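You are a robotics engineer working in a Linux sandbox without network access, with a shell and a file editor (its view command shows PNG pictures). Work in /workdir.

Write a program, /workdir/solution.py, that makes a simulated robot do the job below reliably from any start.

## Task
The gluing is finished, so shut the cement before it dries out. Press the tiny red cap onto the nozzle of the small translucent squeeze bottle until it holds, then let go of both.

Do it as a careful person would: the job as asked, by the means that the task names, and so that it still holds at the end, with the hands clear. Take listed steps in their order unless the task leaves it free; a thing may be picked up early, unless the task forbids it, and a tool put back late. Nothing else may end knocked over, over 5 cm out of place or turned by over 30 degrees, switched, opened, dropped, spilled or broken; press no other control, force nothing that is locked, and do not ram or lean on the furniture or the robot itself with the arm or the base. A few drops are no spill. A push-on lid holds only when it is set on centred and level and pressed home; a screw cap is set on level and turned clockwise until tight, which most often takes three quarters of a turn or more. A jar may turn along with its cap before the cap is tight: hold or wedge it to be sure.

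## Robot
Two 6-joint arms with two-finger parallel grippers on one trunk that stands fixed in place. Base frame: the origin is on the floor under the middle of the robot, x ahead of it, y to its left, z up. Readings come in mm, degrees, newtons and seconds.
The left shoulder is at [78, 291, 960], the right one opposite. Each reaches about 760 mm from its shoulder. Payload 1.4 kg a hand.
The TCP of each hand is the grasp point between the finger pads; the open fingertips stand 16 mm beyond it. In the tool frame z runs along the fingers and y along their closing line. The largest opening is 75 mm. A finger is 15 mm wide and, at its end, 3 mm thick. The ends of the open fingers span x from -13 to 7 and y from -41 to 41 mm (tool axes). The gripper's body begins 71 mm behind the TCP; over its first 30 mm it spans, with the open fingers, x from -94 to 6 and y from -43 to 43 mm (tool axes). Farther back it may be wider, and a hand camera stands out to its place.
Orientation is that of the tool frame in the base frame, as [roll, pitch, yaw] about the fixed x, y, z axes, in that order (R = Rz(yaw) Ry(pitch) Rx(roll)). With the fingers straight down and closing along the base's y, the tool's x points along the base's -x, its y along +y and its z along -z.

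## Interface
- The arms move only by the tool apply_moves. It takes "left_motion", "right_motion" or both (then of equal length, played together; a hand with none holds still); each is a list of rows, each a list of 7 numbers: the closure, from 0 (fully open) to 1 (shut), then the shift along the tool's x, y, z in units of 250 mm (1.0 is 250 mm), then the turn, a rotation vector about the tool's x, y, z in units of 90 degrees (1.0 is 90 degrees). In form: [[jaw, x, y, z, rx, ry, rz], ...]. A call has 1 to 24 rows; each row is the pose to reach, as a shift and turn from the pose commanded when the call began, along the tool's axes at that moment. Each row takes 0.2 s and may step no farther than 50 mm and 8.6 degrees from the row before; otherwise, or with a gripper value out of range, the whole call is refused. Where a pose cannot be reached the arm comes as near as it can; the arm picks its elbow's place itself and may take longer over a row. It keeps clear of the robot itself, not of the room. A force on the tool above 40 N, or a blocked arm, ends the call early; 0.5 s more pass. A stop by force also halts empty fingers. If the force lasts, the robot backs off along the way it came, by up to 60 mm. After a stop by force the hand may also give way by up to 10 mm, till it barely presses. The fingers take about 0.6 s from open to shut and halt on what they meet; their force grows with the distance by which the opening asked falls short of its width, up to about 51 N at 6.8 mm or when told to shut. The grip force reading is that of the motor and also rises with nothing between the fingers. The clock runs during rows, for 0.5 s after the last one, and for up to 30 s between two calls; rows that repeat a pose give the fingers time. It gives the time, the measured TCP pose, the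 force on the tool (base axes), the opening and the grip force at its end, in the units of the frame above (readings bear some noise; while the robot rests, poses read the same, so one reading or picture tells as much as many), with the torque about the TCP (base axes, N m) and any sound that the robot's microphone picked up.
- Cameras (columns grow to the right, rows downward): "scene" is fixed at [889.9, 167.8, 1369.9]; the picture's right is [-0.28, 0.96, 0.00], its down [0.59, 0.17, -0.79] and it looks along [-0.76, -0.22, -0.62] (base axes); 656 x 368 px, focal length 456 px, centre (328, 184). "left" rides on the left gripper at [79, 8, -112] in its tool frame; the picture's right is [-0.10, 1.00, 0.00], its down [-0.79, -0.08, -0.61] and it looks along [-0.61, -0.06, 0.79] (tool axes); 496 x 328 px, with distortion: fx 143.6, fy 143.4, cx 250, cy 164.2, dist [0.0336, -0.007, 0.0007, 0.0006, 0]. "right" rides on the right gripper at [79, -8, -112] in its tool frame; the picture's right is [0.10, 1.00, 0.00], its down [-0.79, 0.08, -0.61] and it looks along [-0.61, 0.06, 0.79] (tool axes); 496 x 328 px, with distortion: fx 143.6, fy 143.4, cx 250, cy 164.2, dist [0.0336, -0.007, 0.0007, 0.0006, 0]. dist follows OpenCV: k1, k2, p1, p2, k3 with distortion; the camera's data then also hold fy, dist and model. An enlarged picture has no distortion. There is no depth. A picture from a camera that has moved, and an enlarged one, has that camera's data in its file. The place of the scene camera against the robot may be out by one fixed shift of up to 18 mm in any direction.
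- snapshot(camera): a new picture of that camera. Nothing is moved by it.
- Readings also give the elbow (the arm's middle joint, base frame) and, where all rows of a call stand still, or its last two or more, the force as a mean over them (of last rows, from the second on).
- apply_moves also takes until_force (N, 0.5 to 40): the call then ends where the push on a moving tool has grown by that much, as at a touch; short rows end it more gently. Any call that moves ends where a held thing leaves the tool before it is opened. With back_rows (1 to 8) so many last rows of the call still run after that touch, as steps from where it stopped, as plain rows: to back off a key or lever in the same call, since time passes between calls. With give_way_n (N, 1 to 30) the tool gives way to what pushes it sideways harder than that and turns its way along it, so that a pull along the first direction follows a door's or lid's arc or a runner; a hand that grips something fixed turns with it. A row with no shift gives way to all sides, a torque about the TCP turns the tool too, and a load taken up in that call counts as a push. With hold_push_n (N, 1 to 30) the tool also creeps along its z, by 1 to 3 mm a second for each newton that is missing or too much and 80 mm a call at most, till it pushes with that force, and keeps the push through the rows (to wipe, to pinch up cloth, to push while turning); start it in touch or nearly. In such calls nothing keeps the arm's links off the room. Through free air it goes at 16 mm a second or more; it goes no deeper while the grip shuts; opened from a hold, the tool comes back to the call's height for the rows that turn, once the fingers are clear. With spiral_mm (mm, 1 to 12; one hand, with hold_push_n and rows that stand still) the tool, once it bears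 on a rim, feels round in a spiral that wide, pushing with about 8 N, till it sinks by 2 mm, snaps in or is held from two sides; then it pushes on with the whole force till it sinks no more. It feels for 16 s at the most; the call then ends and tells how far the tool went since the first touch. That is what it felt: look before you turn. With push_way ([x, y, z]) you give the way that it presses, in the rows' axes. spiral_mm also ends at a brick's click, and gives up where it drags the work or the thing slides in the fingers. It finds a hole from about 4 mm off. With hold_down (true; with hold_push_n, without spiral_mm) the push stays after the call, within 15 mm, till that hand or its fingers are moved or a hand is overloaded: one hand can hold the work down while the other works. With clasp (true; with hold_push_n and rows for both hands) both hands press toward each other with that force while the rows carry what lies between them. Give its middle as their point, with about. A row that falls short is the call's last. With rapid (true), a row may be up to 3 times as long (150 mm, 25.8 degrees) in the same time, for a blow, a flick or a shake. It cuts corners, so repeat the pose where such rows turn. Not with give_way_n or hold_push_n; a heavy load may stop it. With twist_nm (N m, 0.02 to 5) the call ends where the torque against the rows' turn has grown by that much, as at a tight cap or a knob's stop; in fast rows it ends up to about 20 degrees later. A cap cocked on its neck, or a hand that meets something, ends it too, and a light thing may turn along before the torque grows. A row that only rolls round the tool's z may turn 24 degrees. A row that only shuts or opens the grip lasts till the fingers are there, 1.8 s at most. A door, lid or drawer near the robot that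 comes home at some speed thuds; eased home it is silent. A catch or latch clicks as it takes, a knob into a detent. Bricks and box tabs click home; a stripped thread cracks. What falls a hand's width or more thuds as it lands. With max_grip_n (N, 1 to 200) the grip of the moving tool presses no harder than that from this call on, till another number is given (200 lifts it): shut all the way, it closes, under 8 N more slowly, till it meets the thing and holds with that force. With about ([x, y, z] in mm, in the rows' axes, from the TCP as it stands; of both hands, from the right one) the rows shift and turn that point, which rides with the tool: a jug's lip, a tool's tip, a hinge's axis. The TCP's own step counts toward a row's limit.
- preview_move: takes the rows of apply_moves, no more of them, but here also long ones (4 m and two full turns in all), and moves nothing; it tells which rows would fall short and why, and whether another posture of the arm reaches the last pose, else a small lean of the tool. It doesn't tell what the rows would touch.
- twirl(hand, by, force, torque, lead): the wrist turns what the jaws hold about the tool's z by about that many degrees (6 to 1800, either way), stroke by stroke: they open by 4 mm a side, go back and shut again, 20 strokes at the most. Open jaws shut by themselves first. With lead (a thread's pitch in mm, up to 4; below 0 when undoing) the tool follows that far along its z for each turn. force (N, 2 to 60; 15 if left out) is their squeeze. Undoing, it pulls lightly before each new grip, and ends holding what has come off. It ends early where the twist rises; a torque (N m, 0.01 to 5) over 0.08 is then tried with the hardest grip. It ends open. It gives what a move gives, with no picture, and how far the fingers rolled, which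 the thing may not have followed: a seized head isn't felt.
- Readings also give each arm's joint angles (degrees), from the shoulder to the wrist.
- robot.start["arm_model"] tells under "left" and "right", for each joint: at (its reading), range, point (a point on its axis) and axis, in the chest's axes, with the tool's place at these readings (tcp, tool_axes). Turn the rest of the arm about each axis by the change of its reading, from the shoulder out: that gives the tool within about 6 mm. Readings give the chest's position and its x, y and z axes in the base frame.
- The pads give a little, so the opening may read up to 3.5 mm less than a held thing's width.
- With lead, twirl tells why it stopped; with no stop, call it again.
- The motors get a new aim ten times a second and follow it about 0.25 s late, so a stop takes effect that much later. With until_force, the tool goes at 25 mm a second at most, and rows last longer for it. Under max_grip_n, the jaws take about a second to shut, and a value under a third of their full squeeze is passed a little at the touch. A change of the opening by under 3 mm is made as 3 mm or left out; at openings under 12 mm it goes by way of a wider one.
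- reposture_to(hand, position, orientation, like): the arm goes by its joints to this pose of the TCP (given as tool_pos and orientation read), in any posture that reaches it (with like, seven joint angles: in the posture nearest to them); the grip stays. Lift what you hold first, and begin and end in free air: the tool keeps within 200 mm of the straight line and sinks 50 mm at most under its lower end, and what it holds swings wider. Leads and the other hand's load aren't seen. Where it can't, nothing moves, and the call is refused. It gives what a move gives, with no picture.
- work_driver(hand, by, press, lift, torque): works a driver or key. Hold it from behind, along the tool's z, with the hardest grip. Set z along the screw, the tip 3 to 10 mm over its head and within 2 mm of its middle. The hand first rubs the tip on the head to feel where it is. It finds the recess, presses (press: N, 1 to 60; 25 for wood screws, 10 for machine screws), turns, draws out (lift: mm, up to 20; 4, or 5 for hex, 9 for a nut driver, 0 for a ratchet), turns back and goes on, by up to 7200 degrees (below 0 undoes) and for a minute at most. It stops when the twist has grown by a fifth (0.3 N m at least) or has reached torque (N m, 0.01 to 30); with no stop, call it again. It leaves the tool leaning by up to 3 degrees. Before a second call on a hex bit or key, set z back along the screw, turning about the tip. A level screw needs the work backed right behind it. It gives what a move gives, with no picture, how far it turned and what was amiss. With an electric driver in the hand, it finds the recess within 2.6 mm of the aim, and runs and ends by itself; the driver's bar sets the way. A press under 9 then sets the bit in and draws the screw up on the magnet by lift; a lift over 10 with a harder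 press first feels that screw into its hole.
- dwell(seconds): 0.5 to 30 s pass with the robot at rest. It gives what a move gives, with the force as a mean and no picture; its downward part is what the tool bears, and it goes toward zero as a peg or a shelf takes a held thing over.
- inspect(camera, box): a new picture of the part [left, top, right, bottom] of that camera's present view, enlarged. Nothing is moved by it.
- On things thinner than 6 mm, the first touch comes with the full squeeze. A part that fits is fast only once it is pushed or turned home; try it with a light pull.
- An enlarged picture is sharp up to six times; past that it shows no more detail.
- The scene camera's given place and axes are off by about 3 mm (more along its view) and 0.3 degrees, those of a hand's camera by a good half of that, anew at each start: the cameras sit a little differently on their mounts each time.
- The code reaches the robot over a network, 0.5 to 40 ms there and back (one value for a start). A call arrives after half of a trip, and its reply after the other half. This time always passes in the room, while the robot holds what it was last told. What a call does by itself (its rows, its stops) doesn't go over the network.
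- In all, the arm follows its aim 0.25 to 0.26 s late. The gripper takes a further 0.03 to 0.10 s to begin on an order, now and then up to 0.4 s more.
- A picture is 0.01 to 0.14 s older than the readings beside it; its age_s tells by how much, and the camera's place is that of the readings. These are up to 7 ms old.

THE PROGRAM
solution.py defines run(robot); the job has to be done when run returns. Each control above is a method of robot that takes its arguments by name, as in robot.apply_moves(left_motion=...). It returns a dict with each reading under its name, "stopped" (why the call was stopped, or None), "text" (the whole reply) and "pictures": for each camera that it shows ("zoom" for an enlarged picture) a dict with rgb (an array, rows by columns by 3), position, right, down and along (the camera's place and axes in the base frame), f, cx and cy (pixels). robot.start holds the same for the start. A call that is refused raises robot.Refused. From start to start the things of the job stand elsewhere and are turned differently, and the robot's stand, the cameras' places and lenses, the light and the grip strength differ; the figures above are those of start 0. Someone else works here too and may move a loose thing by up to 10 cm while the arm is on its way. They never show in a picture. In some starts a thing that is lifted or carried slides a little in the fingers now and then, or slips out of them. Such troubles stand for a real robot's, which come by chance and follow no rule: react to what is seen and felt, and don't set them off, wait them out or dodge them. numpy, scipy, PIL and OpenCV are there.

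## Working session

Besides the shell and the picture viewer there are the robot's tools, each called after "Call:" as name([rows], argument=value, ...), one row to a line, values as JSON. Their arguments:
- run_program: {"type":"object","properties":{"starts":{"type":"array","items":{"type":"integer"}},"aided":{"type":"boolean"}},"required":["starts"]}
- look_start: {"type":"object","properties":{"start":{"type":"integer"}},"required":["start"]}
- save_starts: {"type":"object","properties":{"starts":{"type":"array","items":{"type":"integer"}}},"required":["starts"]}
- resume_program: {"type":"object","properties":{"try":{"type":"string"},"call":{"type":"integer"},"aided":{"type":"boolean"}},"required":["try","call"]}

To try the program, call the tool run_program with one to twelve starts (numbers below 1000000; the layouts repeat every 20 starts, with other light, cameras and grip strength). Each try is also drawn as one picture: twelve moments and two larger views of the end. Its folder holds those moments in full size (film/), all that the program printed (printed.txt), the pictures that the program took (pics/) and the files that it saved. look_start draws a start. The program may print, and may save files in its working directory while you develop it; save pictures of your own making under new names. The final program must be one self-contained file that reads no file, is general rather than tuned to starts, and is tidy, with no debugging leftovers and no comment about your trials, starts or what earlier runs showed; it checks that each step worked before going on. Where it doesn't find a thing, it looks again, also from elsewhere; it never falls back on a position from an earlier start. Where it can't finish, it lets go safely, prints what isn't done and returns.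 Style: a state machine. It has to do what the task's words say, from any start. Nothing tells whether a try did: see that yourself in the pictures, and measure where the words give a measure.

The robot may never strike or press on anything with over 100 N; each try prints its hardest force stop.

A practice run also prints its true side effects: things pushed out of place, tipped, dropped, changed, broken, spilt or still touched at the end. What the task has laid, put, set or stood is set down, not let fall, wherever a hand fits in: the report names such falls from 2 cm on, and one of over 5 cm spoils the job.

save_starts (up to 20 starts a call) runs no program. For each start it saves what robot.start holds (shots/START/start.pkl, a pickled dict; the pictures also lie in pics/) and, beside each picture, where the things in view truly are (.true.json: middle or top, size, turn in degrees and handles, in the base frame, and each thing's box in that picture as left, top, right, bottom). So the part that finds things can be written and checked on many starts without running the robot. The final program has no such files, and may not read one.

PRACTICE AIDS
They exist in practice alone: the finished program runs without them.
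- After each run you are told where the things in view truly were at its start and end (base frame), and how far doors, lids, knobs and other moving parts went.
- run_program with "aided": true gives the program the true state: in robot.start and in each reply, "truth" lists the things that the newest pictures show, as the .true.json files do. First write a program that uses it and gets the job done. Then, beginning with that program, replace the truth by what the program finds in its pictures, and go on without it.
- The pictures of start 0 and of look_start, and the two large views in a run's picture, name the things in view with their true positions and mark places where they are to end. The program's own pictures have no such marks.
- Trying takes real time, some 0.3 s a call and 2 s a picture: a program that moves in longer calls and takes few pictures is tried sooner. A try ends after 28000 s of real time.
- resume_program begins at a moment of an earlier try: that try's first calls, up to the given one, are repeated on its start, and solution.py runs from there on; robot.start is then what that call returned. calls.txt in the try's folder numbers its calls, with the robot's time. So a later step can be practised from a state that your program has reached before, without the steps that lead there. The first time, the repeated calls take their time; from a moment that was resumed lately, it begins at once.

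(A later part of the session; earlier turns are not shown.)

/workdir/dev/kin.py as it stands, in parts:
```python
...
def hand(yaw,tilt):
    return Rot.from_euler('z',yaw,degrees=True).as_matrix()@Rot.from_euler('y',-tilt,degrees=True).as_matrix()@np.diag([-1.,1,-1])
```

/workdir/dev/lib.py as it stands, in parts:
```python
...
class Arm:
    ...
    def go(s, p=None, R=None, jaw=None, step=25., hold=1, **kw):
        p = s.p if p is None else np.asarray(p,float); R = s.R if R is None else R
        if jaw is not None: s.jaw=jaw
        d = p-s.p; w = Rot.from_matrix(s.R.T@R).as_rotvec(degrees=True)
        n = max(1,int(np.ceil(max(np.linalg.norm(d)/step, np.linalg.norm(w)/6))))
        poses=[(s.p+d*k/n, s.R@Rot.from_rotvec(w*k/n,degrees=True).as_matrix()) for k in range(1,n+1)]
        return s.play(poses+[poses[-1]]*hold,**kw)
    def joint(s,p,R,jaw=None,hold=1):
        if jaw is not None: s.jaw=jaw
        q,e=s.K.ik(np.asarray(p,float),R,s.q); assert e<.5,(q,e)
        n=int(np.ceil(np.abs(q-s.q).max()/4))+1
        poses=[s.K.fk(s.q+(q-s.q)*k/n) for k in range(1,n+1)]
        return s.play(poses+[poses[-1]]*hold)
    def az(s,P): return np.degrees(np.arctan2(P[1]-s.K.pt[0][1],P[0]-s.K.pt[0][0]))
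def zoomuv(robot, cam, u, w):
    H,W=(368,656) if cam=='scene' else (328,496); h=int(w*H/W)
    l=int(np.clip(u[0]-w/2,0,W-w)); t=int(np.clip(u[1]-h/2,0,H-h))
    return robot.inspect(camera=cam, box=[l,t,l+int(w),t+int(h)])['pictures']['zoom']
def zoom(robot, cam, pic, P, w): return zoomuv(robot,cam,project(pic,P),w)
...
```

```bash
cd /workdir; ls runs/004_start0 runs/004_start0/pics; cut -c11-200 runs/004_start0/printed.txt | sed 's/gap=.*dq//; s/ori=//' | head -66 | awk 'NR<=4 || NR%2==0'; python3 -c "
import cv2,numpy as np,glob
f=sorted(glob.glob('runs/004_start0/pics/*.png'))[3:]
print(f)
ims=[cv2.resize(cv2.imread(x),(744,492 if 'scene' not in x and cv2.imread(x).shape[1]<600 else 417),interpolation=cv2.INTER_CUBIC) for x in f[1:]]
cv2.imwrite('/tmp/a.png',np.vstack([np.hstack(ims[i:i+2]) for i in (0,2,4)]))"
```

```text
runs/004_start0:
calls.txt
film
film.png
log.pkl
pics
printed.txt
solution.py

runs/004_start0/pics:
000_left.json
000_left.png
000_right.json
000_right.png
000_scene.json
000_scene.png
002_right.json
002_right.png
004_right.json
004_right.png
005_zoom.json
005_zoom.png
092_right.json
092_right.png
093_zoom.json
093_zoom.png
094_zoom.json
094_zoom.png
095_scene.json
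095_scene.png
[573. -49. 876.] t=3.4 pos=[568.9, -49.0, 879.3] [179.8, 34.6, -154.4] F=[-5.9, -2.8, -0.5]  [ 0.19 -0.76  0.44  0.72  0.18  0.55]
[573. -49. 816.] t=4.8 pos=[574.5, -45.9, 824.4] [179.8, 35.4, -154.5] F=[0.7, 0.5, 1.6]  [ 0.24 -0.33 -1.21  1.15  0.27  0.66]
[574.4, -46.1, 824.2] [179.8, 35.3, -154.5] F=[-0.9, 0.8, 2.1] gap=22.2 gf=0.0 stop=None
[574.3, -46.2, 823.9] [179.8, 35.3, -154.5] F=[-0.1, -0.9, 1.5] gap=22.2 gf=0.0 stop=None
[575. -49. 816.] t=11.4 pos=[574.4, -47.7, 821.1] [179.8, 35.0, -154.5] F=[-7.2, -3.2, 0.8]  [ 0.16 -0.41 -0.45  0.86  0.22  0.6 ]
[577. -49. 816.] t=12.8 pos=[576.1, -48.5, 819.7] [179.9, 35.3, -154.3] F=[-5.5, -2.7, 1.2]  [ 0.11 -0.7   0.56 -0.16  0.18  0.39]
[579. -49. 816.] t=14.3 pos=[577.2, -48.3, 820.7] [179.9, 35.4, -154.3] F=[-11.5, -3.9, 0.0]  [ 0.17 -1.05  1.04 -0.38  0.21  0.44]
[577. -49. 816.] t=15.8 pos=[577.4, -48.2, 821.2] [179.9, 35.5, -154.3] F=[-2.9, -1.2, 0.4]  [ 0.07 -0.66  0.22 -0.06  0.16  0.36]
[575. -49. 816.] t=17.3 pos=[575.5, -48.8, 818.4] [179.9, 35.2, -154.3] F=[2.8, 1.5, 0.5]  [ 0.01 -0.23 -0.06  0.09  0.12  0.31]
[573. -49. 816.] t=18.8 pos=[572.6, -49.4, 814.8] [179.9, 34.7, -154.3] F=[2.8, 2.6, -1.1]  [-0.01  0.21 -0.24  0.33  0.11  0.3 ]
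[571. -49. 816.] t=20.3 pos=[570.7, -50.0, 811.8] [179.9, 34.4, -154.2] F=[3.0, 2.2, -0.6]  [-0.09  0.67 -0.5   0.43  0.01  0.16]
[569. -49. 816.] t=21.8 pos=[568.2, -51.7, 808.8] [179.9, 34.1, -154.3] F=[10.5, 4.6, -1.7]  [-0.22  0.88 -0.29  0.32 -0.02  0.13]
[567. -49. 816.] t=23.3 pos=[566.5, -51.6, 808.1] [179.9, 34.0, -154.2] F=[6.8, 2.2, -1.0]  [-0.24  1.09 -0.57  0.47 -0.09  0.03]
[569. -49. 816.] t=24.8 pos=[566.9, -52.6, 807.9] [179.9, 33.9, -154.3] F=[-5.1, -3.2, -0.8]  [-0.25  0.74  0.1   0.26 -0.03  0.1 ]
[571. -49. 816.] t=26.2 pos=[568.5, -51.6, 810.0] [179.9, 34.3, -154.2] F=[-1.9, -1.2, -1.3]  [-0.14  0.25  0.67 -0.22 -0.03  0.11]
[573. -49. 816.] t=27.7 pos=[572.0, -50.2, 813.9] [179.9, 34.9, -154.3] F=[-5.6, -3.0, -0.5]  [-0.06 -0.09  0.63 -0.44  0.08  0.26]
[573. -47. 816.] t=29.2 pos=[572.9, -49.0, 816.2] [179.9, 35.1, -154.2] F=[-5.6, -2.1, 0.3]  [-0.2  -0.34  0.63 -0.39 -0.05  0.06]
[573. -45. 816.] t=30.7 pos=[573.8, -47.7, 817.8] [179.9, 35.4, -154.2] F=[-5.3, -2.7, 0.0]  [-0.31 -0.6   0.86 -0.66 -0.12 -0.03]
[573. -43. 816.] t=32.2 pos=[574.3, -45.1, 819.9] [179.9, 35.6, -154.0] F=[-5.6, -3.1, -0.3]  [-0.3  -0.76  0.75 -0.59 -0.22 -0.18]
[573. -45. 816.] t=33.7 pos=[574.5, -45.4, 819.9] [179.9, 35.6, -154.0] F=[-3.7, -2.3, 2.0]  [-0.14 -0.52  0.31 -0.39 -0.13 -0.05]
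[573. -47. 816.] t=35.2 pos=[574.1, -47.3, 818.9] [179.9, 35.4, -154.1] F=[2.1, 1.7, -0.7]  [-0.1  -0.35  0.14 -0.19 -0.05  0.06]
[573. -49. 816.] t=36.6 pos=[573.9, -47.8, 818.3] [179.9, 35.3, -154.2] F=[1.3, 1.7, 0.4]  [ 0.08 -0.1  -0.23  0.03  0.1   0.29]
[573. -51. 816.] t=38.1 pos=[572.8, -50.7, 816.1] [179.9, 34.9, -154.2] F=[3.4, 1.2, 1.2]  [ 0.04  0.06 -0.18  0.22  0.08  0.26]
[573. -53. 816.] t=39.6 pos=[572.2, -53.1, 813.9] [179.9, 34.6, -154.3] F=[2.8, 2.2, -0.3]  [ 0.04  0.31 -0.25  0.34  0.14  0.34]
[573. -55. 816.] t=41.1 pos=[571.4, -55.1, 812.2] [179.9, 34.4, -154.3] F=[3.2, 2.3, -0.5]  [ 0.08  0.44 -0.17  0.33  0.16  0.37]
[573. -53. 816.] t=42.6 pos=[571.1, -54.6, 812.2] [179.9, 34.4, -154.2] F=[1.7, 1.2, 0.1]  [-0.07  0.22  0.25  0.13  0.02  0.17]
[573. -51. 816.] t=44.1 pos=[570.8, -53.9, 812.0] [179.9, 34.4, -154.2] F=[-2.5, -2.2, -0.7]  [-0.19  0.03  0.65 -0.08 -0.05  0.07]
[573. -49. 816.] t=45.6 pos=[570.6, -52.9, 812.0] [180.0, 34.4, -154.1] F=[-2.3, -1.0, -1.3]  [-0.26 -0.12  0.94 -0.21 -0.05 -0.07]
[573. -49. 818.] t=47.1 pos=[571.7, -51.9, 813.8] [180.0, 34.6, -154.1] F=[-2.8, -2.2, -0.8]  [-0.21  0.08  0.69 -0.37 -0.02 -0.03]
[573. -49. 820.] t=48.6 pos=[572.3, -51.5, 815.3] [-180.0, 34.7, -154.1] F=[-2.3, -1.5, -1.0]  [-0.2   0.21  0.61 -0.51 -0.01 -0.02]
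[573. -49. 822.] t=50.0 pos=[571.7, -51.9, 815.7] [-180.0, 34.5, -154.1] F=[-1.9, -1.2, -0.6]  [-0.21  0.32  0.69 -0.51 -0.02 -0.03]
[573. -49. 820.] t=51.5 pos=[571.7, -51.7, 815.7] [-180.0, 34.5, -154.0] F=[-1.5, -0.4, -0.2]  [-0.2   0.18  0.48 -0.16 -0.07 -0.1 ]
[573. -49. 818.] t=53.0 pos=[571.7, -51.6, 815.7] [-180.0, 34.5, -154.0] F=[0.0, -1.0, -0.4]  [-0.19  0.03  0.29  0.19 -0.06 -0.09]
[573. -49. 816.] t=54.5 pos=[572.0, -51.6, 815.7] [179.9, 34.6, -154.1] F=[-1.1, -0.5, 0.7]  [-0.23 -0.15  0.19  0.36 -0.13 -0.04]
[573. -49. 814.] t=56.0 pos=[573.3, -50.9, 816.2] [180.0, 34.9, -154.0] F=[1.0, 0.8, 0.8]  [-0.2  -0.24 -0.11  0.46 -0.07 -0.1 ]
['runs/004_start0/pics/002_right.png', 'runs/004_start0/pics/004_right.png', 'runs/004_start0/pics/005_zoom.png', 'runs/004_start0/pics/092_right.png', 'runs/004_start0/pics/093_zoom.png', 'runs/004_start0/pics/094_zoom.png', 'runs/004_start0/pics/095_scene.png']
```

View /tmp/a.png

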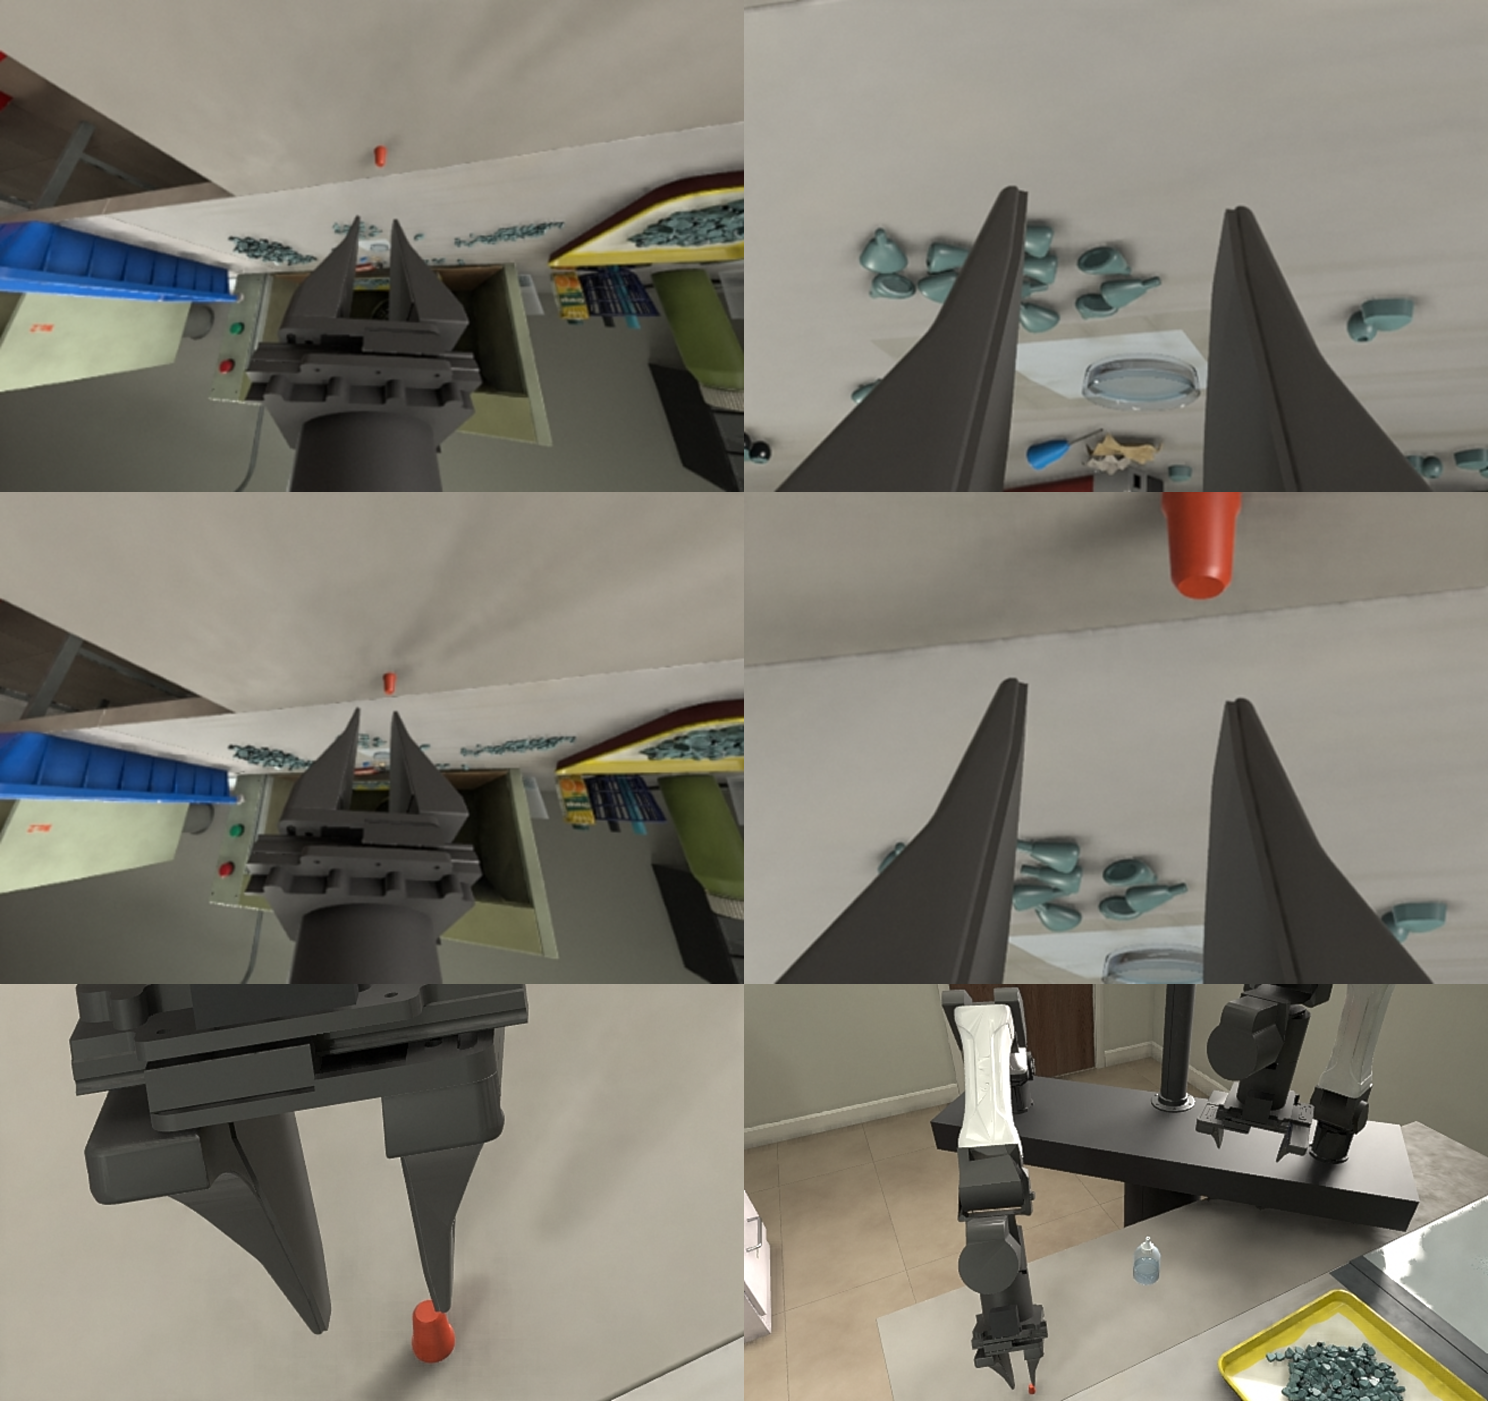

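```bash
cd /workdir; python3 -c "import matplotlib" ; cat > /tmp/p.py <<'EOF'
import pickle,numpy as np
np.set_printoptions(precision=2, suppress=True, linewidth=200)
L=pickle.load(open('runs/004_start0/log.pkl','rb'))
q=np.array([l['q'] for l in L]); m=np.array([l['qm'] for l in L]); j=np.array([l['r']['right_joint angles'] for l in L])[:,[0,1,3,4,5,6]]
for i in range(1,50):
    print(i,' | '.join(f'{q[i,k]-q[i-1,k]:5.2f} {m[i,k]-m[i-1,k]:5.2f} {m[i,k]-q[i,k]:5.2f}' for k in range(5)))
print(np.abs(j-m).max(0), q[1])
EOF
python3 /tmp/p.py
```

```text
1 -0.00  0.05  0.24 |  3.80  4.22 -0.33 |  7.05  5.40 -1.21 | -10.85 -10.42  1.15 | -0.00  0.09  0.27
2 -0.05 -0.14  0.15 |  0.22  0.08 -0.47 | -0.42 -0.00 -0.80 |  0.19  0.02  0.97 | -0.03 -0.08  0.22
3 -0.05 -0.04  0.16 |  0.23  0.29 -0.41 | -0.42 -0.08 -0.45 |  0.20  0.09  0.86 | -0.03 -0.03  0.22
4 -0.05 -0.05  0.16 |  0.23 -0.02 -0.66 | -0.43  0.26  0.23 |  0.20 -0.64  0.03 | -0.03 -0.04  0.21
5 -0.05 -0.10  0.11 |  0.23  0.18 -0.70 | -0.43 -0.10  0.56 |  0.20  0.02 -0.16 | -0.03 -0.06  0.18
6 -0.05 -0.01  0.14 |  0.23 -0.01 -0.94 | -0.43  0.02  1.02 |  0.20 -0.01 -0.37 | -0.03 -0.01  0.20
7 -0.05 -0.02  0.17 |  0.23  0.12 -1.05 | -0.44 -0.42  1.04 |  0.21  0.20 -0.38 | -0.03 -0.01  0.21
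8  0.05  0.00  0.12 | -0.23 -0.06 -0.88 |  0.43  0.06  0.66 | -0.20 -0.10 -0.28 |  0.03  0.00  0.19
9  0.05 -0.00  0.07 | -0.23 -0.01 -0.66 |  0.43 -0.01  0.22 | -0.20  0.02 -0.06 |  0.03 -0.00  0.16
10  0.05  0.00  0.02 | -0.23  0.00 -0.43 |  0.43  0.00 -0.21 | -0.20  0.00  0.14 |  0.03  0.00  0.13
11  0.05  0.03  0.01 | -0.23 -0.02 -0.23 |  0.43  0.58 -0.06 | -0.20 -0.26  0.09 |  0.03  0.02  0.12
12  0.05  0.02 -0.02 | -0.23  0.07  0.07 |  0.42  0.25 -0.23 | -0.20  0.08  0.37 |  0.03  0.01  0.10
13  0.05  0.06 -0.01 | -0.22 -0.08  0.21 |  0.42  0.42 -0.24 | -0.20 -0.24  0.33 |  0.03  0.03  0.11
14  0.05  0.02 -0.04 | -0.22 -0.05  0.38 |  0.42  0.72  0.06 | -0.20 -0.46  0.06 |  0.03 -0.05  0.03
15  0.05  0.00 -0.09 | -0.22  0.07  0.67 |  0.41 -0.14 -0.50 | -0.19  0.18  0.43 |  0.03  0.00  0.01
16  0.05  0.02 -0.12 | -0.22  0.02  0.91 |  0.41  0.34 -0.57 | -0.19 -0.16  0.47 |  0.03  0.01 -0.01
17  0.05 -0.06 -0.22 | -0.22 -0.25  0.88 |  0.41  0.69 -0.29 | -0.19 -0.34  0.32 |  0.03  0.02 -0.02
18  0.05  0.07 -0.21 | -0.22  0.09  1.19 |  0.41 -0.12 -0.82 | -0.19  0.13  0.63 |  0.03 -0.02 -0.06
19  0.05  0.01 -0.24 | -0.22 -0.31  1.09 |  0.40  0.65 -0.57 | -0.19 -0.35  0.47 |  0.03  0.01 -0.09
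20 -0.05  0.00 -0.19 |  0.21  0.00  0.88 | -0.40  0.00 -0.17 |  0.18  0.00  0.29 | -0.03  0.00 -0.06
21 -0.05 -0.11 -0.25 |  0.22  0.08  0.74 | -0.41 -0.14  0.10 |  0.19  0.16  0.26 | -0.03 -0.01 -0.03
22 -0.05  0.04 -0.16 |  0.22 -0.07  0.45 | -0.41  0.05  0.56 |  0.19 -0.08 -0.01 | -0.03 -0.03 -0.04
23 -0.05 -0.03 -0.14 |  0.22  0.02  0.25 | -0.41 -0.30  0.67 |  0.19 -0.02 -0.22 | -0.03 -0.01 -0.03
24 -0.05  0.01 -0.08 |  0.22 -0.02  0.01 | -0.41 -0.31  0.77 |  0.19  0.04 -0.38 | -0.03  0.01  0.01
25 -0.05 -0.03 -0.06 |  0.22  0.12 -0.09 | -0.42 -0.56  0.63 |  0.20  0.14 -0.44 | -0.03  0.04  0.08
26  0.10  0.03 -0.13 |  0.11 -0.09 -0.29 | -0.21 -0.26  0.58 |  0.10  0.14 -0.39 |  0.06  0.02  0.04
27  0.10  0.03 -0.20 |  0.11  0.06 -0.34 | -0.21 -0.16  0.63 |  0.10  0.10 -0.39 |  0.06 -0.04 -0.05
28  0.10  0.09 -0.21 |  0.11 -0.03 -0.48 | -0.21 -0.18  0.66 |  0.10 -0.09 -0.58 |  0.06  0.05 -0.06
29  0.10 -0.00 -0.31 |  0.11 -0.01 -0.60 | -0.21 -0.01  0.86 |  0.10  0.02 -0.66 |  0.06 -0.00 -0.12
30  0.10  0.10 -0.31 |  0.11  0.07 -0.63 | -0.21 -0.58  0.50 |  0.10  0.40 -0.36 |  0.06  0.00 -0.17
31  0.10  0.11 -0.30 |  0.11 -0.01 -0.76 | -0.21  0.04  0.75 |  0.10 -0.13 -0.59 |  0.06  0.01 -0.22
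32 -0.10 -0.02 -0.22 | -0.11 -0.01 -0.66 |  0.21 -0.01  0.53 | -0.10  0.02 -0.48 | -0.06 -0.01 -0.18
33 -0.10 -0.01 -0.14 | -0.11  0.02 -0.52 |  0.21 -0.01  0.31 | -0.10 -0.01 -0.39 | -0.06 -0.01 -0.13
34 -0.10 -0.18 -0.22 | -0.11  0.03 -0.38 |  0.21 -0.04  0.06 | -0.10  0.01 -0.28 | -0.06  0.01 -0.06
35 -0.10  0.02 -0.10 | -0.11 -0.09 -0.35 |  0.21  0.29  0.14 | -0.10 -0.01 -0.19 | -0.06 -0.05 -0.05
36 -0.10 -0.02 -0.01 | -0.11  0.03 -0.21 |  0.21  0.01 -0.05 | -0.10  0.05 -0.04 | -0.06  0.05  0.05
37 -0.10 -0.01  0.08 | -0.11 -0.00 -0.10 |  0.21  0.03 -0.23 | -0.10 -0.03  0.03 | -0.06 -0.01  0.10
38 -0.10 -0.11  0.07 | -0.11 -0.03 -0.03 |  0.20  0.24 -0.19 | -0.10 -0.01  0.12 | -0.06 -0.07  0.10
39 -0.10 -0.13  0.04 | -0.11 -0.02  0.06 |  0.20  0.22 -0.18 | -0.09  0.00  0.22 | -0.06 -0.07  0.08
40 -0.10 -0.10  0.04 | -0.11 -0.01  0.16 |  0.20  0.02 -0.37 | -0.09 -0.01  0.31 | -0.06  0.00  0.14
41 -0.10 -0.10  0.04 | -0.11  0.05  0.31 |  0.20  0.32 -0.25 | -0.09 -0.06  0.34 | -0.06 -0.06  0.14
42 -0.10 -0.15 -0.01 | -0.11 -0.07  0.35 |  0.20  0.46  0.01 | -0.09 -0.19  0.25 | -0.06 -0.09  0.11
43 -0.10 -0.01  0.08 | -0.11 -0.01  0.44 |  0.20  0.02 -0.17 | -0.09 -0.01  0.33 | -0.06 -0.01  0.16
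44  0.10  0.02 -0.01 |  0.10  0.09  0.43 | -0.19 -0.15 -0.12 |  0.09  0.15  0.39 |  0.06  0.01  0.11
45  0.10  0.04 -0.07 |  0.11 -0.11  0.22 | -0.20  0.17  0.25 |  0.09 -0.16  0.13 |  0.06 -0.03  0.02
46  0.10  0.13 -0.04 |  0.11  0.01  0.12 | -0.20  0.01  0.46 |  0.09 -0.02  0.02 |  0.06  0.18  0.14
47  0.10 -0.05 -0.19 |  0.11  0.02  0.03 | -0.20 -0.01  0.65 |  0.09 -0.01 -0.08 |  0.06 -0.13 -0.05
48  0.10  0.13 -0.15 |  0.11  0.07 -0.01 | -0.20 -0.11  0.74 |  0.09  0.04 -0.14 |  0.06  0.12  0.01
49  0.10  0.00 -0.26 |  0.11 -0.01 -0.12 | -0.20 -0.01  0.94 |  0.10  0.02 -0.21 |  0.06  0.00 -0.05
[0.09 0.1  0.16 0.14 0.11 0.11] [26.06 52.88 69.65 22.46 90.   -0.  ]Traceback (most recent call last):
  File "<string>", line 1, in <module>
    import matplotlib
ModuleNotFoundError: No module named 'matplotlib'
```

```bash
cd /workdir; cat > dev/e3.py <<'EOF'
def look(robot,cam,P,w=82):
    pic=robot.snapshot(camera=cam)['pictures'][cam]
    return zoom(robot,cam,pic,P,w)
def run(robot):
    S=robot.start
    cap=np.array([573,-49,756.]); bot=np.array([337,43,791.])
    A=Arm(robot,'right'); B=Arm(robot,'left')
    Rg=hand(20,35)
    P=np.array([480,-40,930.])
    A.joint(P,Rg,jaw=0.9)
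    RB=hand(-70,45)
    B.joint(P-RB@np.array([-45,0,80.]),RB,jaw=0)
    look(robot,'left',P,100)
    look(robot,'left',P+[-50,0,40],240)
    robot.snapshot(camera='scene')
    B.joint(np.array(S['left_tool_pos']),hand(0,0))
    for jaw in (1,0.88,0.7):
        A.go(jaw=jaw,hold=3)
        zoomuv(robot,'right',(250,145),60)
    Rg=hand(A.az(cap),38)
    A.joint(cap+[0,0,100],Rg)
    A.go(cap-Rg@np.array([22,0,-30.])+[0,0,32])
    look(robot,'right',cap,60)
    A.joint(cap+[0,0,150],Rg)
    Rg=hand(A.az(bot),45)
    A.joint(bot+[0,0,110],Rg)
    A.go(bot+[0,0,80])
    look(robot,'right',bot+[0,0,30],82)
    look(robot,'right',bot,180)
    robot.snapshot(camera='scene')
EOF
cat dev/kin.py dev/lib.py dev/e3.py > solution.py; cat > dev/mont.py <<'EOF'
import cv2,numpy as np,glob,sys,os
def mont(files,cols=2,w=740,out='/tmp/a.png'):
    ims=[]
    for f in files:
        im=cv2.imread(f) if isinstance(f,str) else f
        h=int(w*2/3); s=min(w/im.shape[1],h/im.shape[0]); im=cv2.resize(im,None,fx=s,fy=s,interpolation=cv2.INTER_CUBIC if s>1 else cv2.INTER_AREA)
        c=np.zeros((h,w,3),np.uint8); c[:min(h,im.shape[0]),:min(w,im.shape[1])]=im[:h,:w]
        if isinstance(f,str): cv2.putText(c,os.path.basename(f)[:-4],(4,16),0,0.5,(0,255,255),1)
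        ims.append(c)
    while len(ims)%cols: ims.append(np.zeros_like(ims[0]))
    cv2.imwrite(out,np.vstack([np.hstack(ims[i:i+cols]) for i in range(0,len(ims),cols)]))
if __name__=='__main__':
    run=glob.glob(f'/workdir/runs/{int(sys.argv[1]):03d}_*')[0]
    fs=sorted(glob.glob(run+'/pics/*.png'))[3:]
    cols=int(sys.argv[2]); sel=sys.argv[3] if len(sys.argv)>3 else ''
    if sel=='z': fs=[f for f in fs if 'zoom' in f]
    elif sel: fs=eval(f'[fs[i] for i in np.r_[{sel}]]')
    print([os.path.basename(f)[:-4] for f in fs]); mont(fs,cols,1480//cols)
EOF
```

```text
(no output)
```

Call:
run_program(starts=[0], aided=true)

```text
start 0: the program ran to its end; ended at 27 s after 26 calls; force stops 0; side effects: none; picture: runs/005_start0/film.png
truly, at the start (base frame, mm): squeeze bottle of plastic cement middle [337.0, 43.0, 791.0], turned 175.0 degrees; square yellow-rimmed tray middle [469.0, 346.0, 760.0], turned -42.0 degrees; red cap of the cement bottle middle [573.0, -49.0, 756.0], turned -45.0 degrees
truly, at the end (base frame, mm): squeeze bottle of plastic cement middle [337.0, 43.0, 791.0], turned 175.0 degrees; red cap of the cement bottle middle [573.0, -49.0, 756.0], turned -45.0 degrees; square yellow-rimmed tray middle [469.0, 346.0, 760.0], turned -42.0 degrees; cone peg middle [694.0, -7.0, 752.0], turned -165.0 degrees; cone peg middle [697.0, 19.0, 752.0], turned -25.0 degrees; cone peg middle [707.0, 2.0, 752.0], turned -155.0 degrees; cone peg middle [706.0, 30.0, 752.0], turned 55.0 degrees; cone peg middle [712.0, -13.0, 752.0], turned 15.0 degrees; cone peg middle [724.0, 29.0, 752.0], turned -75.0 degrees; cone peg middle [716.0, -29.0, 752.0], turned 115.0 degrees; cone peg middle [722.0, 8.0, 752.0], turned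 35.0 degrees; cone peg middle [726.0, -8.0, 752.0], turned 70.0 degrees; cone peg middle [734.0, 16.0, 752.0], turned 155.0 degrees; cone peg middle [739.0, -20.0, 752.0], turned -95.0 degrees; clear cement dish middle [762.0, 66.0, 753.0], turned -45.0 degrees
right cmd [479.98 -40.03 930.  ] t=3.4 pos=[478.3, -41.6, 932.1] ori=[179.6, 34.9, -160.8] F=[-0.2, -1.1, 0.5] gap=8.6 gf=0.1 stop=None dq [-0.1  -0.52  0.25  0.37 -0.03  0.59]
left cmd [449.77  43.06 954.75] t=7.3 pos=[448.2, 46.1, 954.6] ori=[-179.8, 44.4, 110.9] F=[-5.0, 1.9, -1.0] gap=74.9 gf=0.1 stop=None dq [-0.06 -0.43  0.36  0.39  0.66  0.44]
left cmd [286.8 169.7 989.3] t=11.7 pos=[288.4, 168.2, 987.8] ori=[-179.7, -0.2, 179.6] F=[2.9, -1.7, 0.9] gap=74.9 gf=0.1 stop=None dq [-0.02  0.53 -0.21 -0.26 -0.36 -0.42]
right cmd [479.98 -40.03 930.  ] t=13.2 pos=[478.4, -41.6, 932.0] ori=[179.7, 34.9, -160.4] F=[-1.8, -2.3, 0.2] gap=0.0 gf=34.9 stop=None dq [-0.13 -0.51  0.26  0.32 -0.17  0.24]
right cmd [479.98 -40.03 930.  ] t=14.8 pos=[478.5, -41.7, 932.0] ori=[179.7, 34.9, -160.5] F=[-1.9, -0.8, 0.7] gap=10.1 gf=0.0 stop=None dq [-0.13 -0.49  0.24  0.34 -0.11  0.32]
right cmd [479.98 -40.03 930.  ] t=16.4 pos=[478.5, -41.8, 932.0] ori=[179.8, 34.9, -160.3] F=[-1.5, -1.1, -0.1] gap=21.8 gf=0.1 stop=None dq [-0.13 -0.5   0.25  0.34 -0.13  0.16]
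right cmd [572.99 -49.   856.  ] t=18.4 pos=[571.3, -51.7, 858.2] ori=[-179.7, 37.9, -154.3] F=[-5.7, -2.6, 0.9] gap=21.8 gf=0.0 stop=None dq [-0.04 -0.73  0.74  0.09  0.5   0.26]
right cmd [605.16 -33.26 777.9 ] t=19.9 pos=[604.3, -34.8, 782.5] ori=[-179.7, 38.0, -154.3] F=[-7.3, -3.7, 2.1] gap=21.8 gf=0.0 stop=None dq [ 0.03 -0.86  0.6   0.26  0.55  0.32]
right cmd [572.96 -49.02 905.98] t=21.9 pos=[574.9, -50.2, 900.4] ori=[-179.7, 37.9, -154.3] F=[5.2, 2.0, -0.7] gap=21.8 gf=0.0 stop=None dq [-0.07  0.62  0.13 -0.65  0.49  0.24]
right cmd [337.  43. 901.] t=25.7 pos=[338.6, 42.1, 896.9] ori=[179.8, 44.3, -129.5] F=[1.2, 1.6, 0.5] gap=21.8 gf=0.0 stop=None dq [-0.25  0.8  -0.4   0.29  0.03  0.23]
right cmd [337.  43. 871.] t=26.8 pos=[338.9, 42.7, 875.7] ori=[179.9, 45.3, -129.5] F=[0.6, 0.8, 1.4] gap=21.8 gf=0.1 stop=None dq [-0.17 -0.52 -0.39  0.61  0.18  0.28]
```

```bash
cd /workdir; python3 dev/mont.py 5 3
```

```text
['004_left', '005_zoom', '006_left', '007_zoom', '008_scene', '012_zoom', '014_zoom', '016_zoom', '020_right', '021_zoom', '026_right', '027_zoom', '028_right', '029_zoom', '030_scene']
```

View /tmp/a.png

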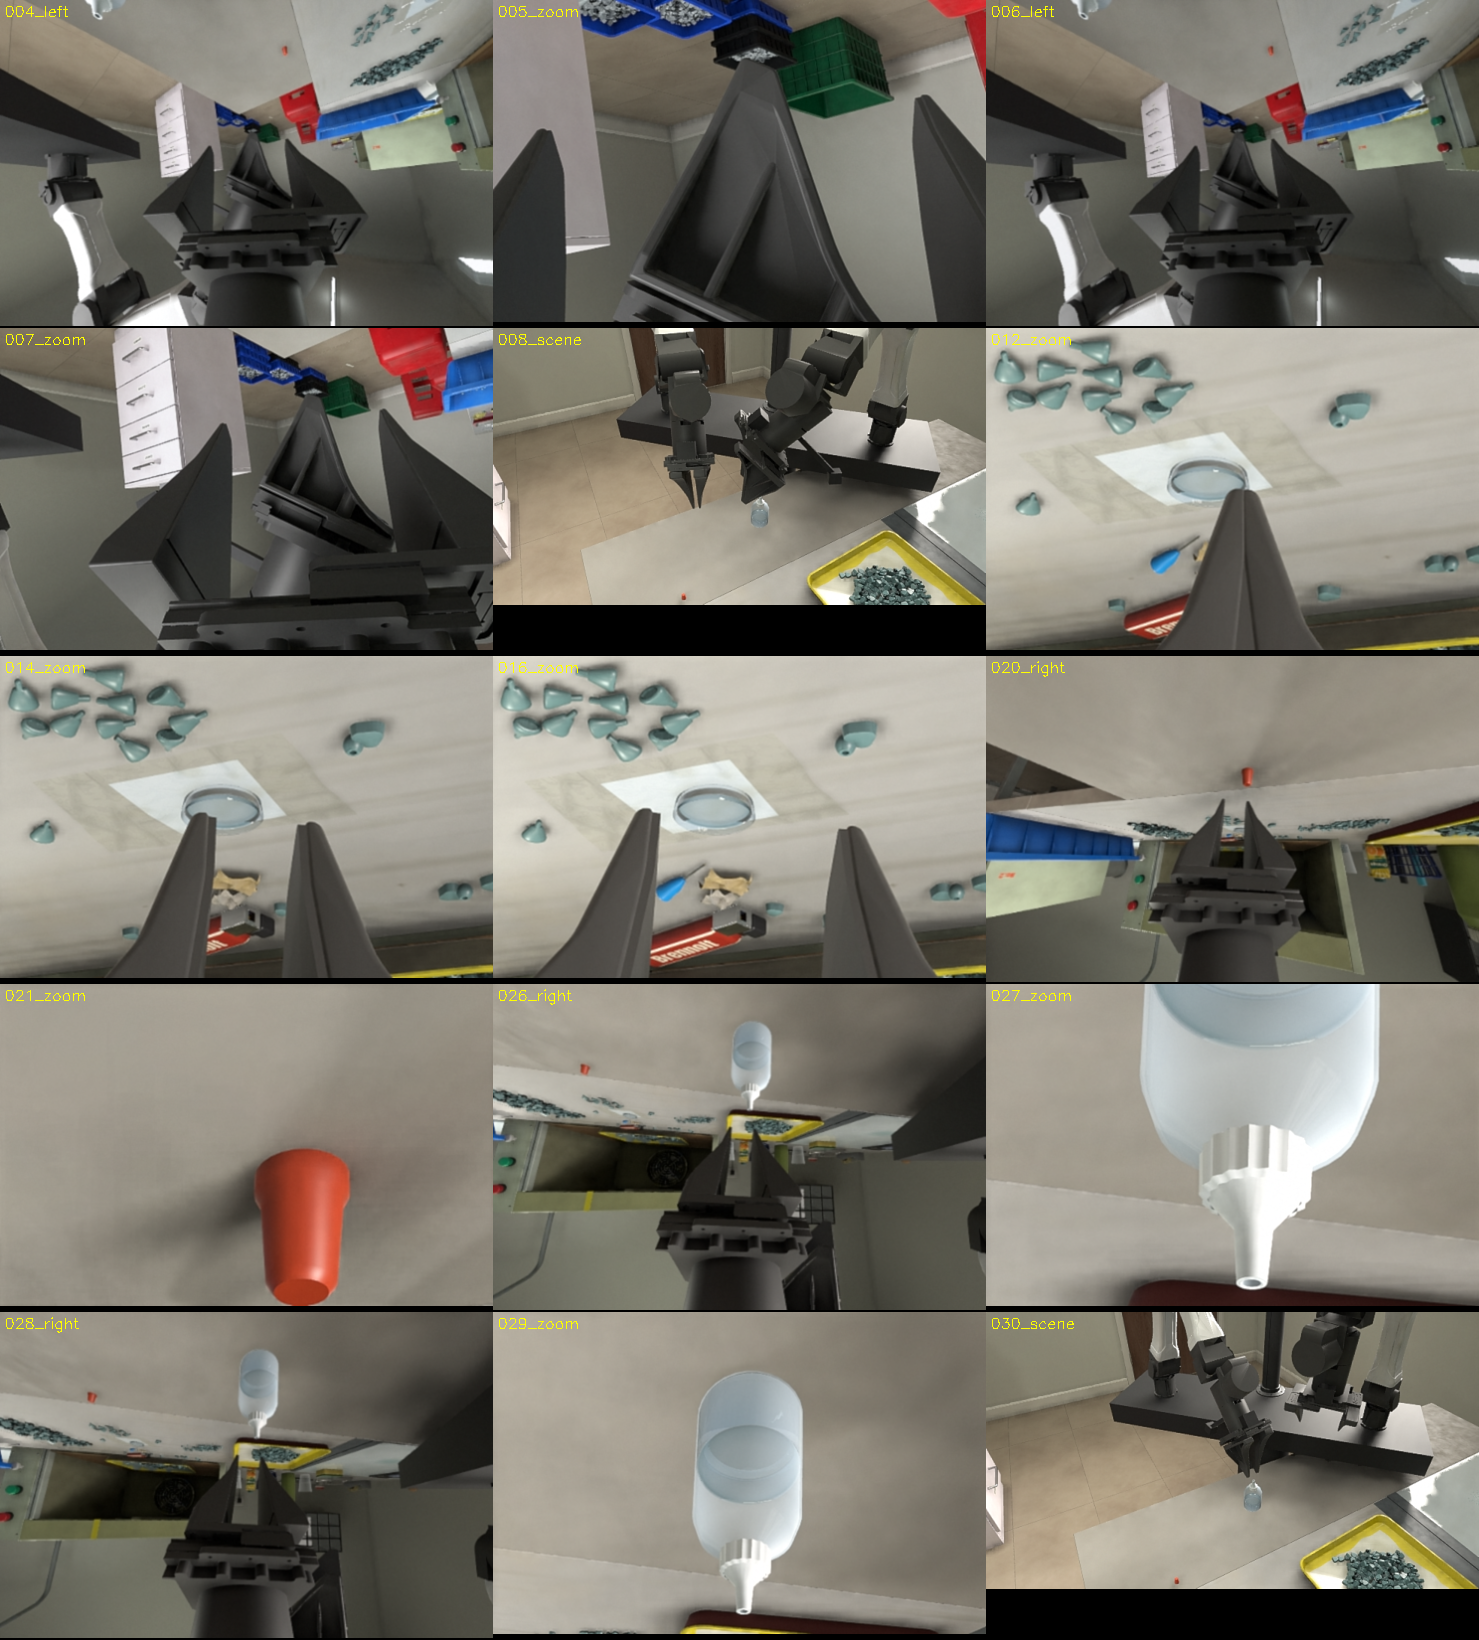

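```bash
cd /workdir; cat > /tmp/p.py <<'EOF'
import cv2,json,numpy as np
R='runs/005_start0/pics/'
def ld(n): return cv2.imread(R+n+'.png'), json.load(open(R+n+'.json'))
a,ja=ld('005_zoom'); b,jb=ld('021_zoom'); c,jc=ld('027_zoom'); d,jd=ld('029_zoom')
print(ja,jb,jc,jd,a.shape,sep='\n')
def crop(im,x,y,w,h,s,g=1):
    o=im[y:y+h,x:x+w]; o=(255*(o/255.)**g).astype(np.uint8)
    o=cv2.resize(o,None,fx=s,fy=s,interpolation=cv2.INTER_CUBIC)
    for u in range((x+19)//20*20,x+w,20): cv2.putText(o,str(u),(int((u-x+.5)*s),12),0,.35,(0,255,255),1); cv2.line(o,(int((u-x+.5)*s),0),(int((u-x+.5)*s),20),(0,255,255))
    for v in range((y+19)//20*20,y+h,20): cv2.putText(o,str(v),(0,int((v-y+.5)*s)),0,.35,(0,255,255),1); cv2.line(o,(0,int((v-y+.5)*s)),(25,int((v-y+.5)*s)),(0,255,255))
    return o
cv2.imwrite('/tmp/a.png',np.hstack([crop(a,200,40,130,200,4,.5),crop(b,240,124,120,200,4),crop(c,190,124,140,200,4)]))
EOF
python3 /tmp/p.py
```

```text
{'position': [408.7, 174.9, 979.6], 'right': [0.9554, 0.2881, 0.0643], 'down': [-0.0206, -0.152, 0.9882], 'along': [0.2945, -0.9455, -0.1393], 'f': 706.5, 'cx': 243.1, 'cy': 217.1, 'age_s': 0.12}
{'position': [489.7, -97.6, 822.4], 'right': [-0.4987, 0.8643, -0.0644], 'down': [0.1855, 0.179, 0.9662], 'along': [0.8467, 0.4699, -0.2497], 'f': 1190.9, 'cx': 198.5, 'cy': 597.1, 'age_s': 0.115}
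{'position': [260.0, -66.2, 898.5], 'right': [-0.8135, 0.5777, -0.0669], 'down': [0.0181, 0.1401, 0.99], 'along': [0.5813, 0.8041, -0.1245], 'f': 872.9, 'cx': 217.9, 'cy': 531.3, 'age_s': 0.126}
{'position': [260.0, -66.2, 898.5], 'right': [-0.8135, 0.5777, -0.0669], 'down': [0.0182, 0.1402, 0.99], 'along': [0.5813, 0.8041, -0.1245], 'f': 400.9, 'cx': 229.3, 'cy': 407.1, 'age_s': 0.13}
(324, 496, 3)
```

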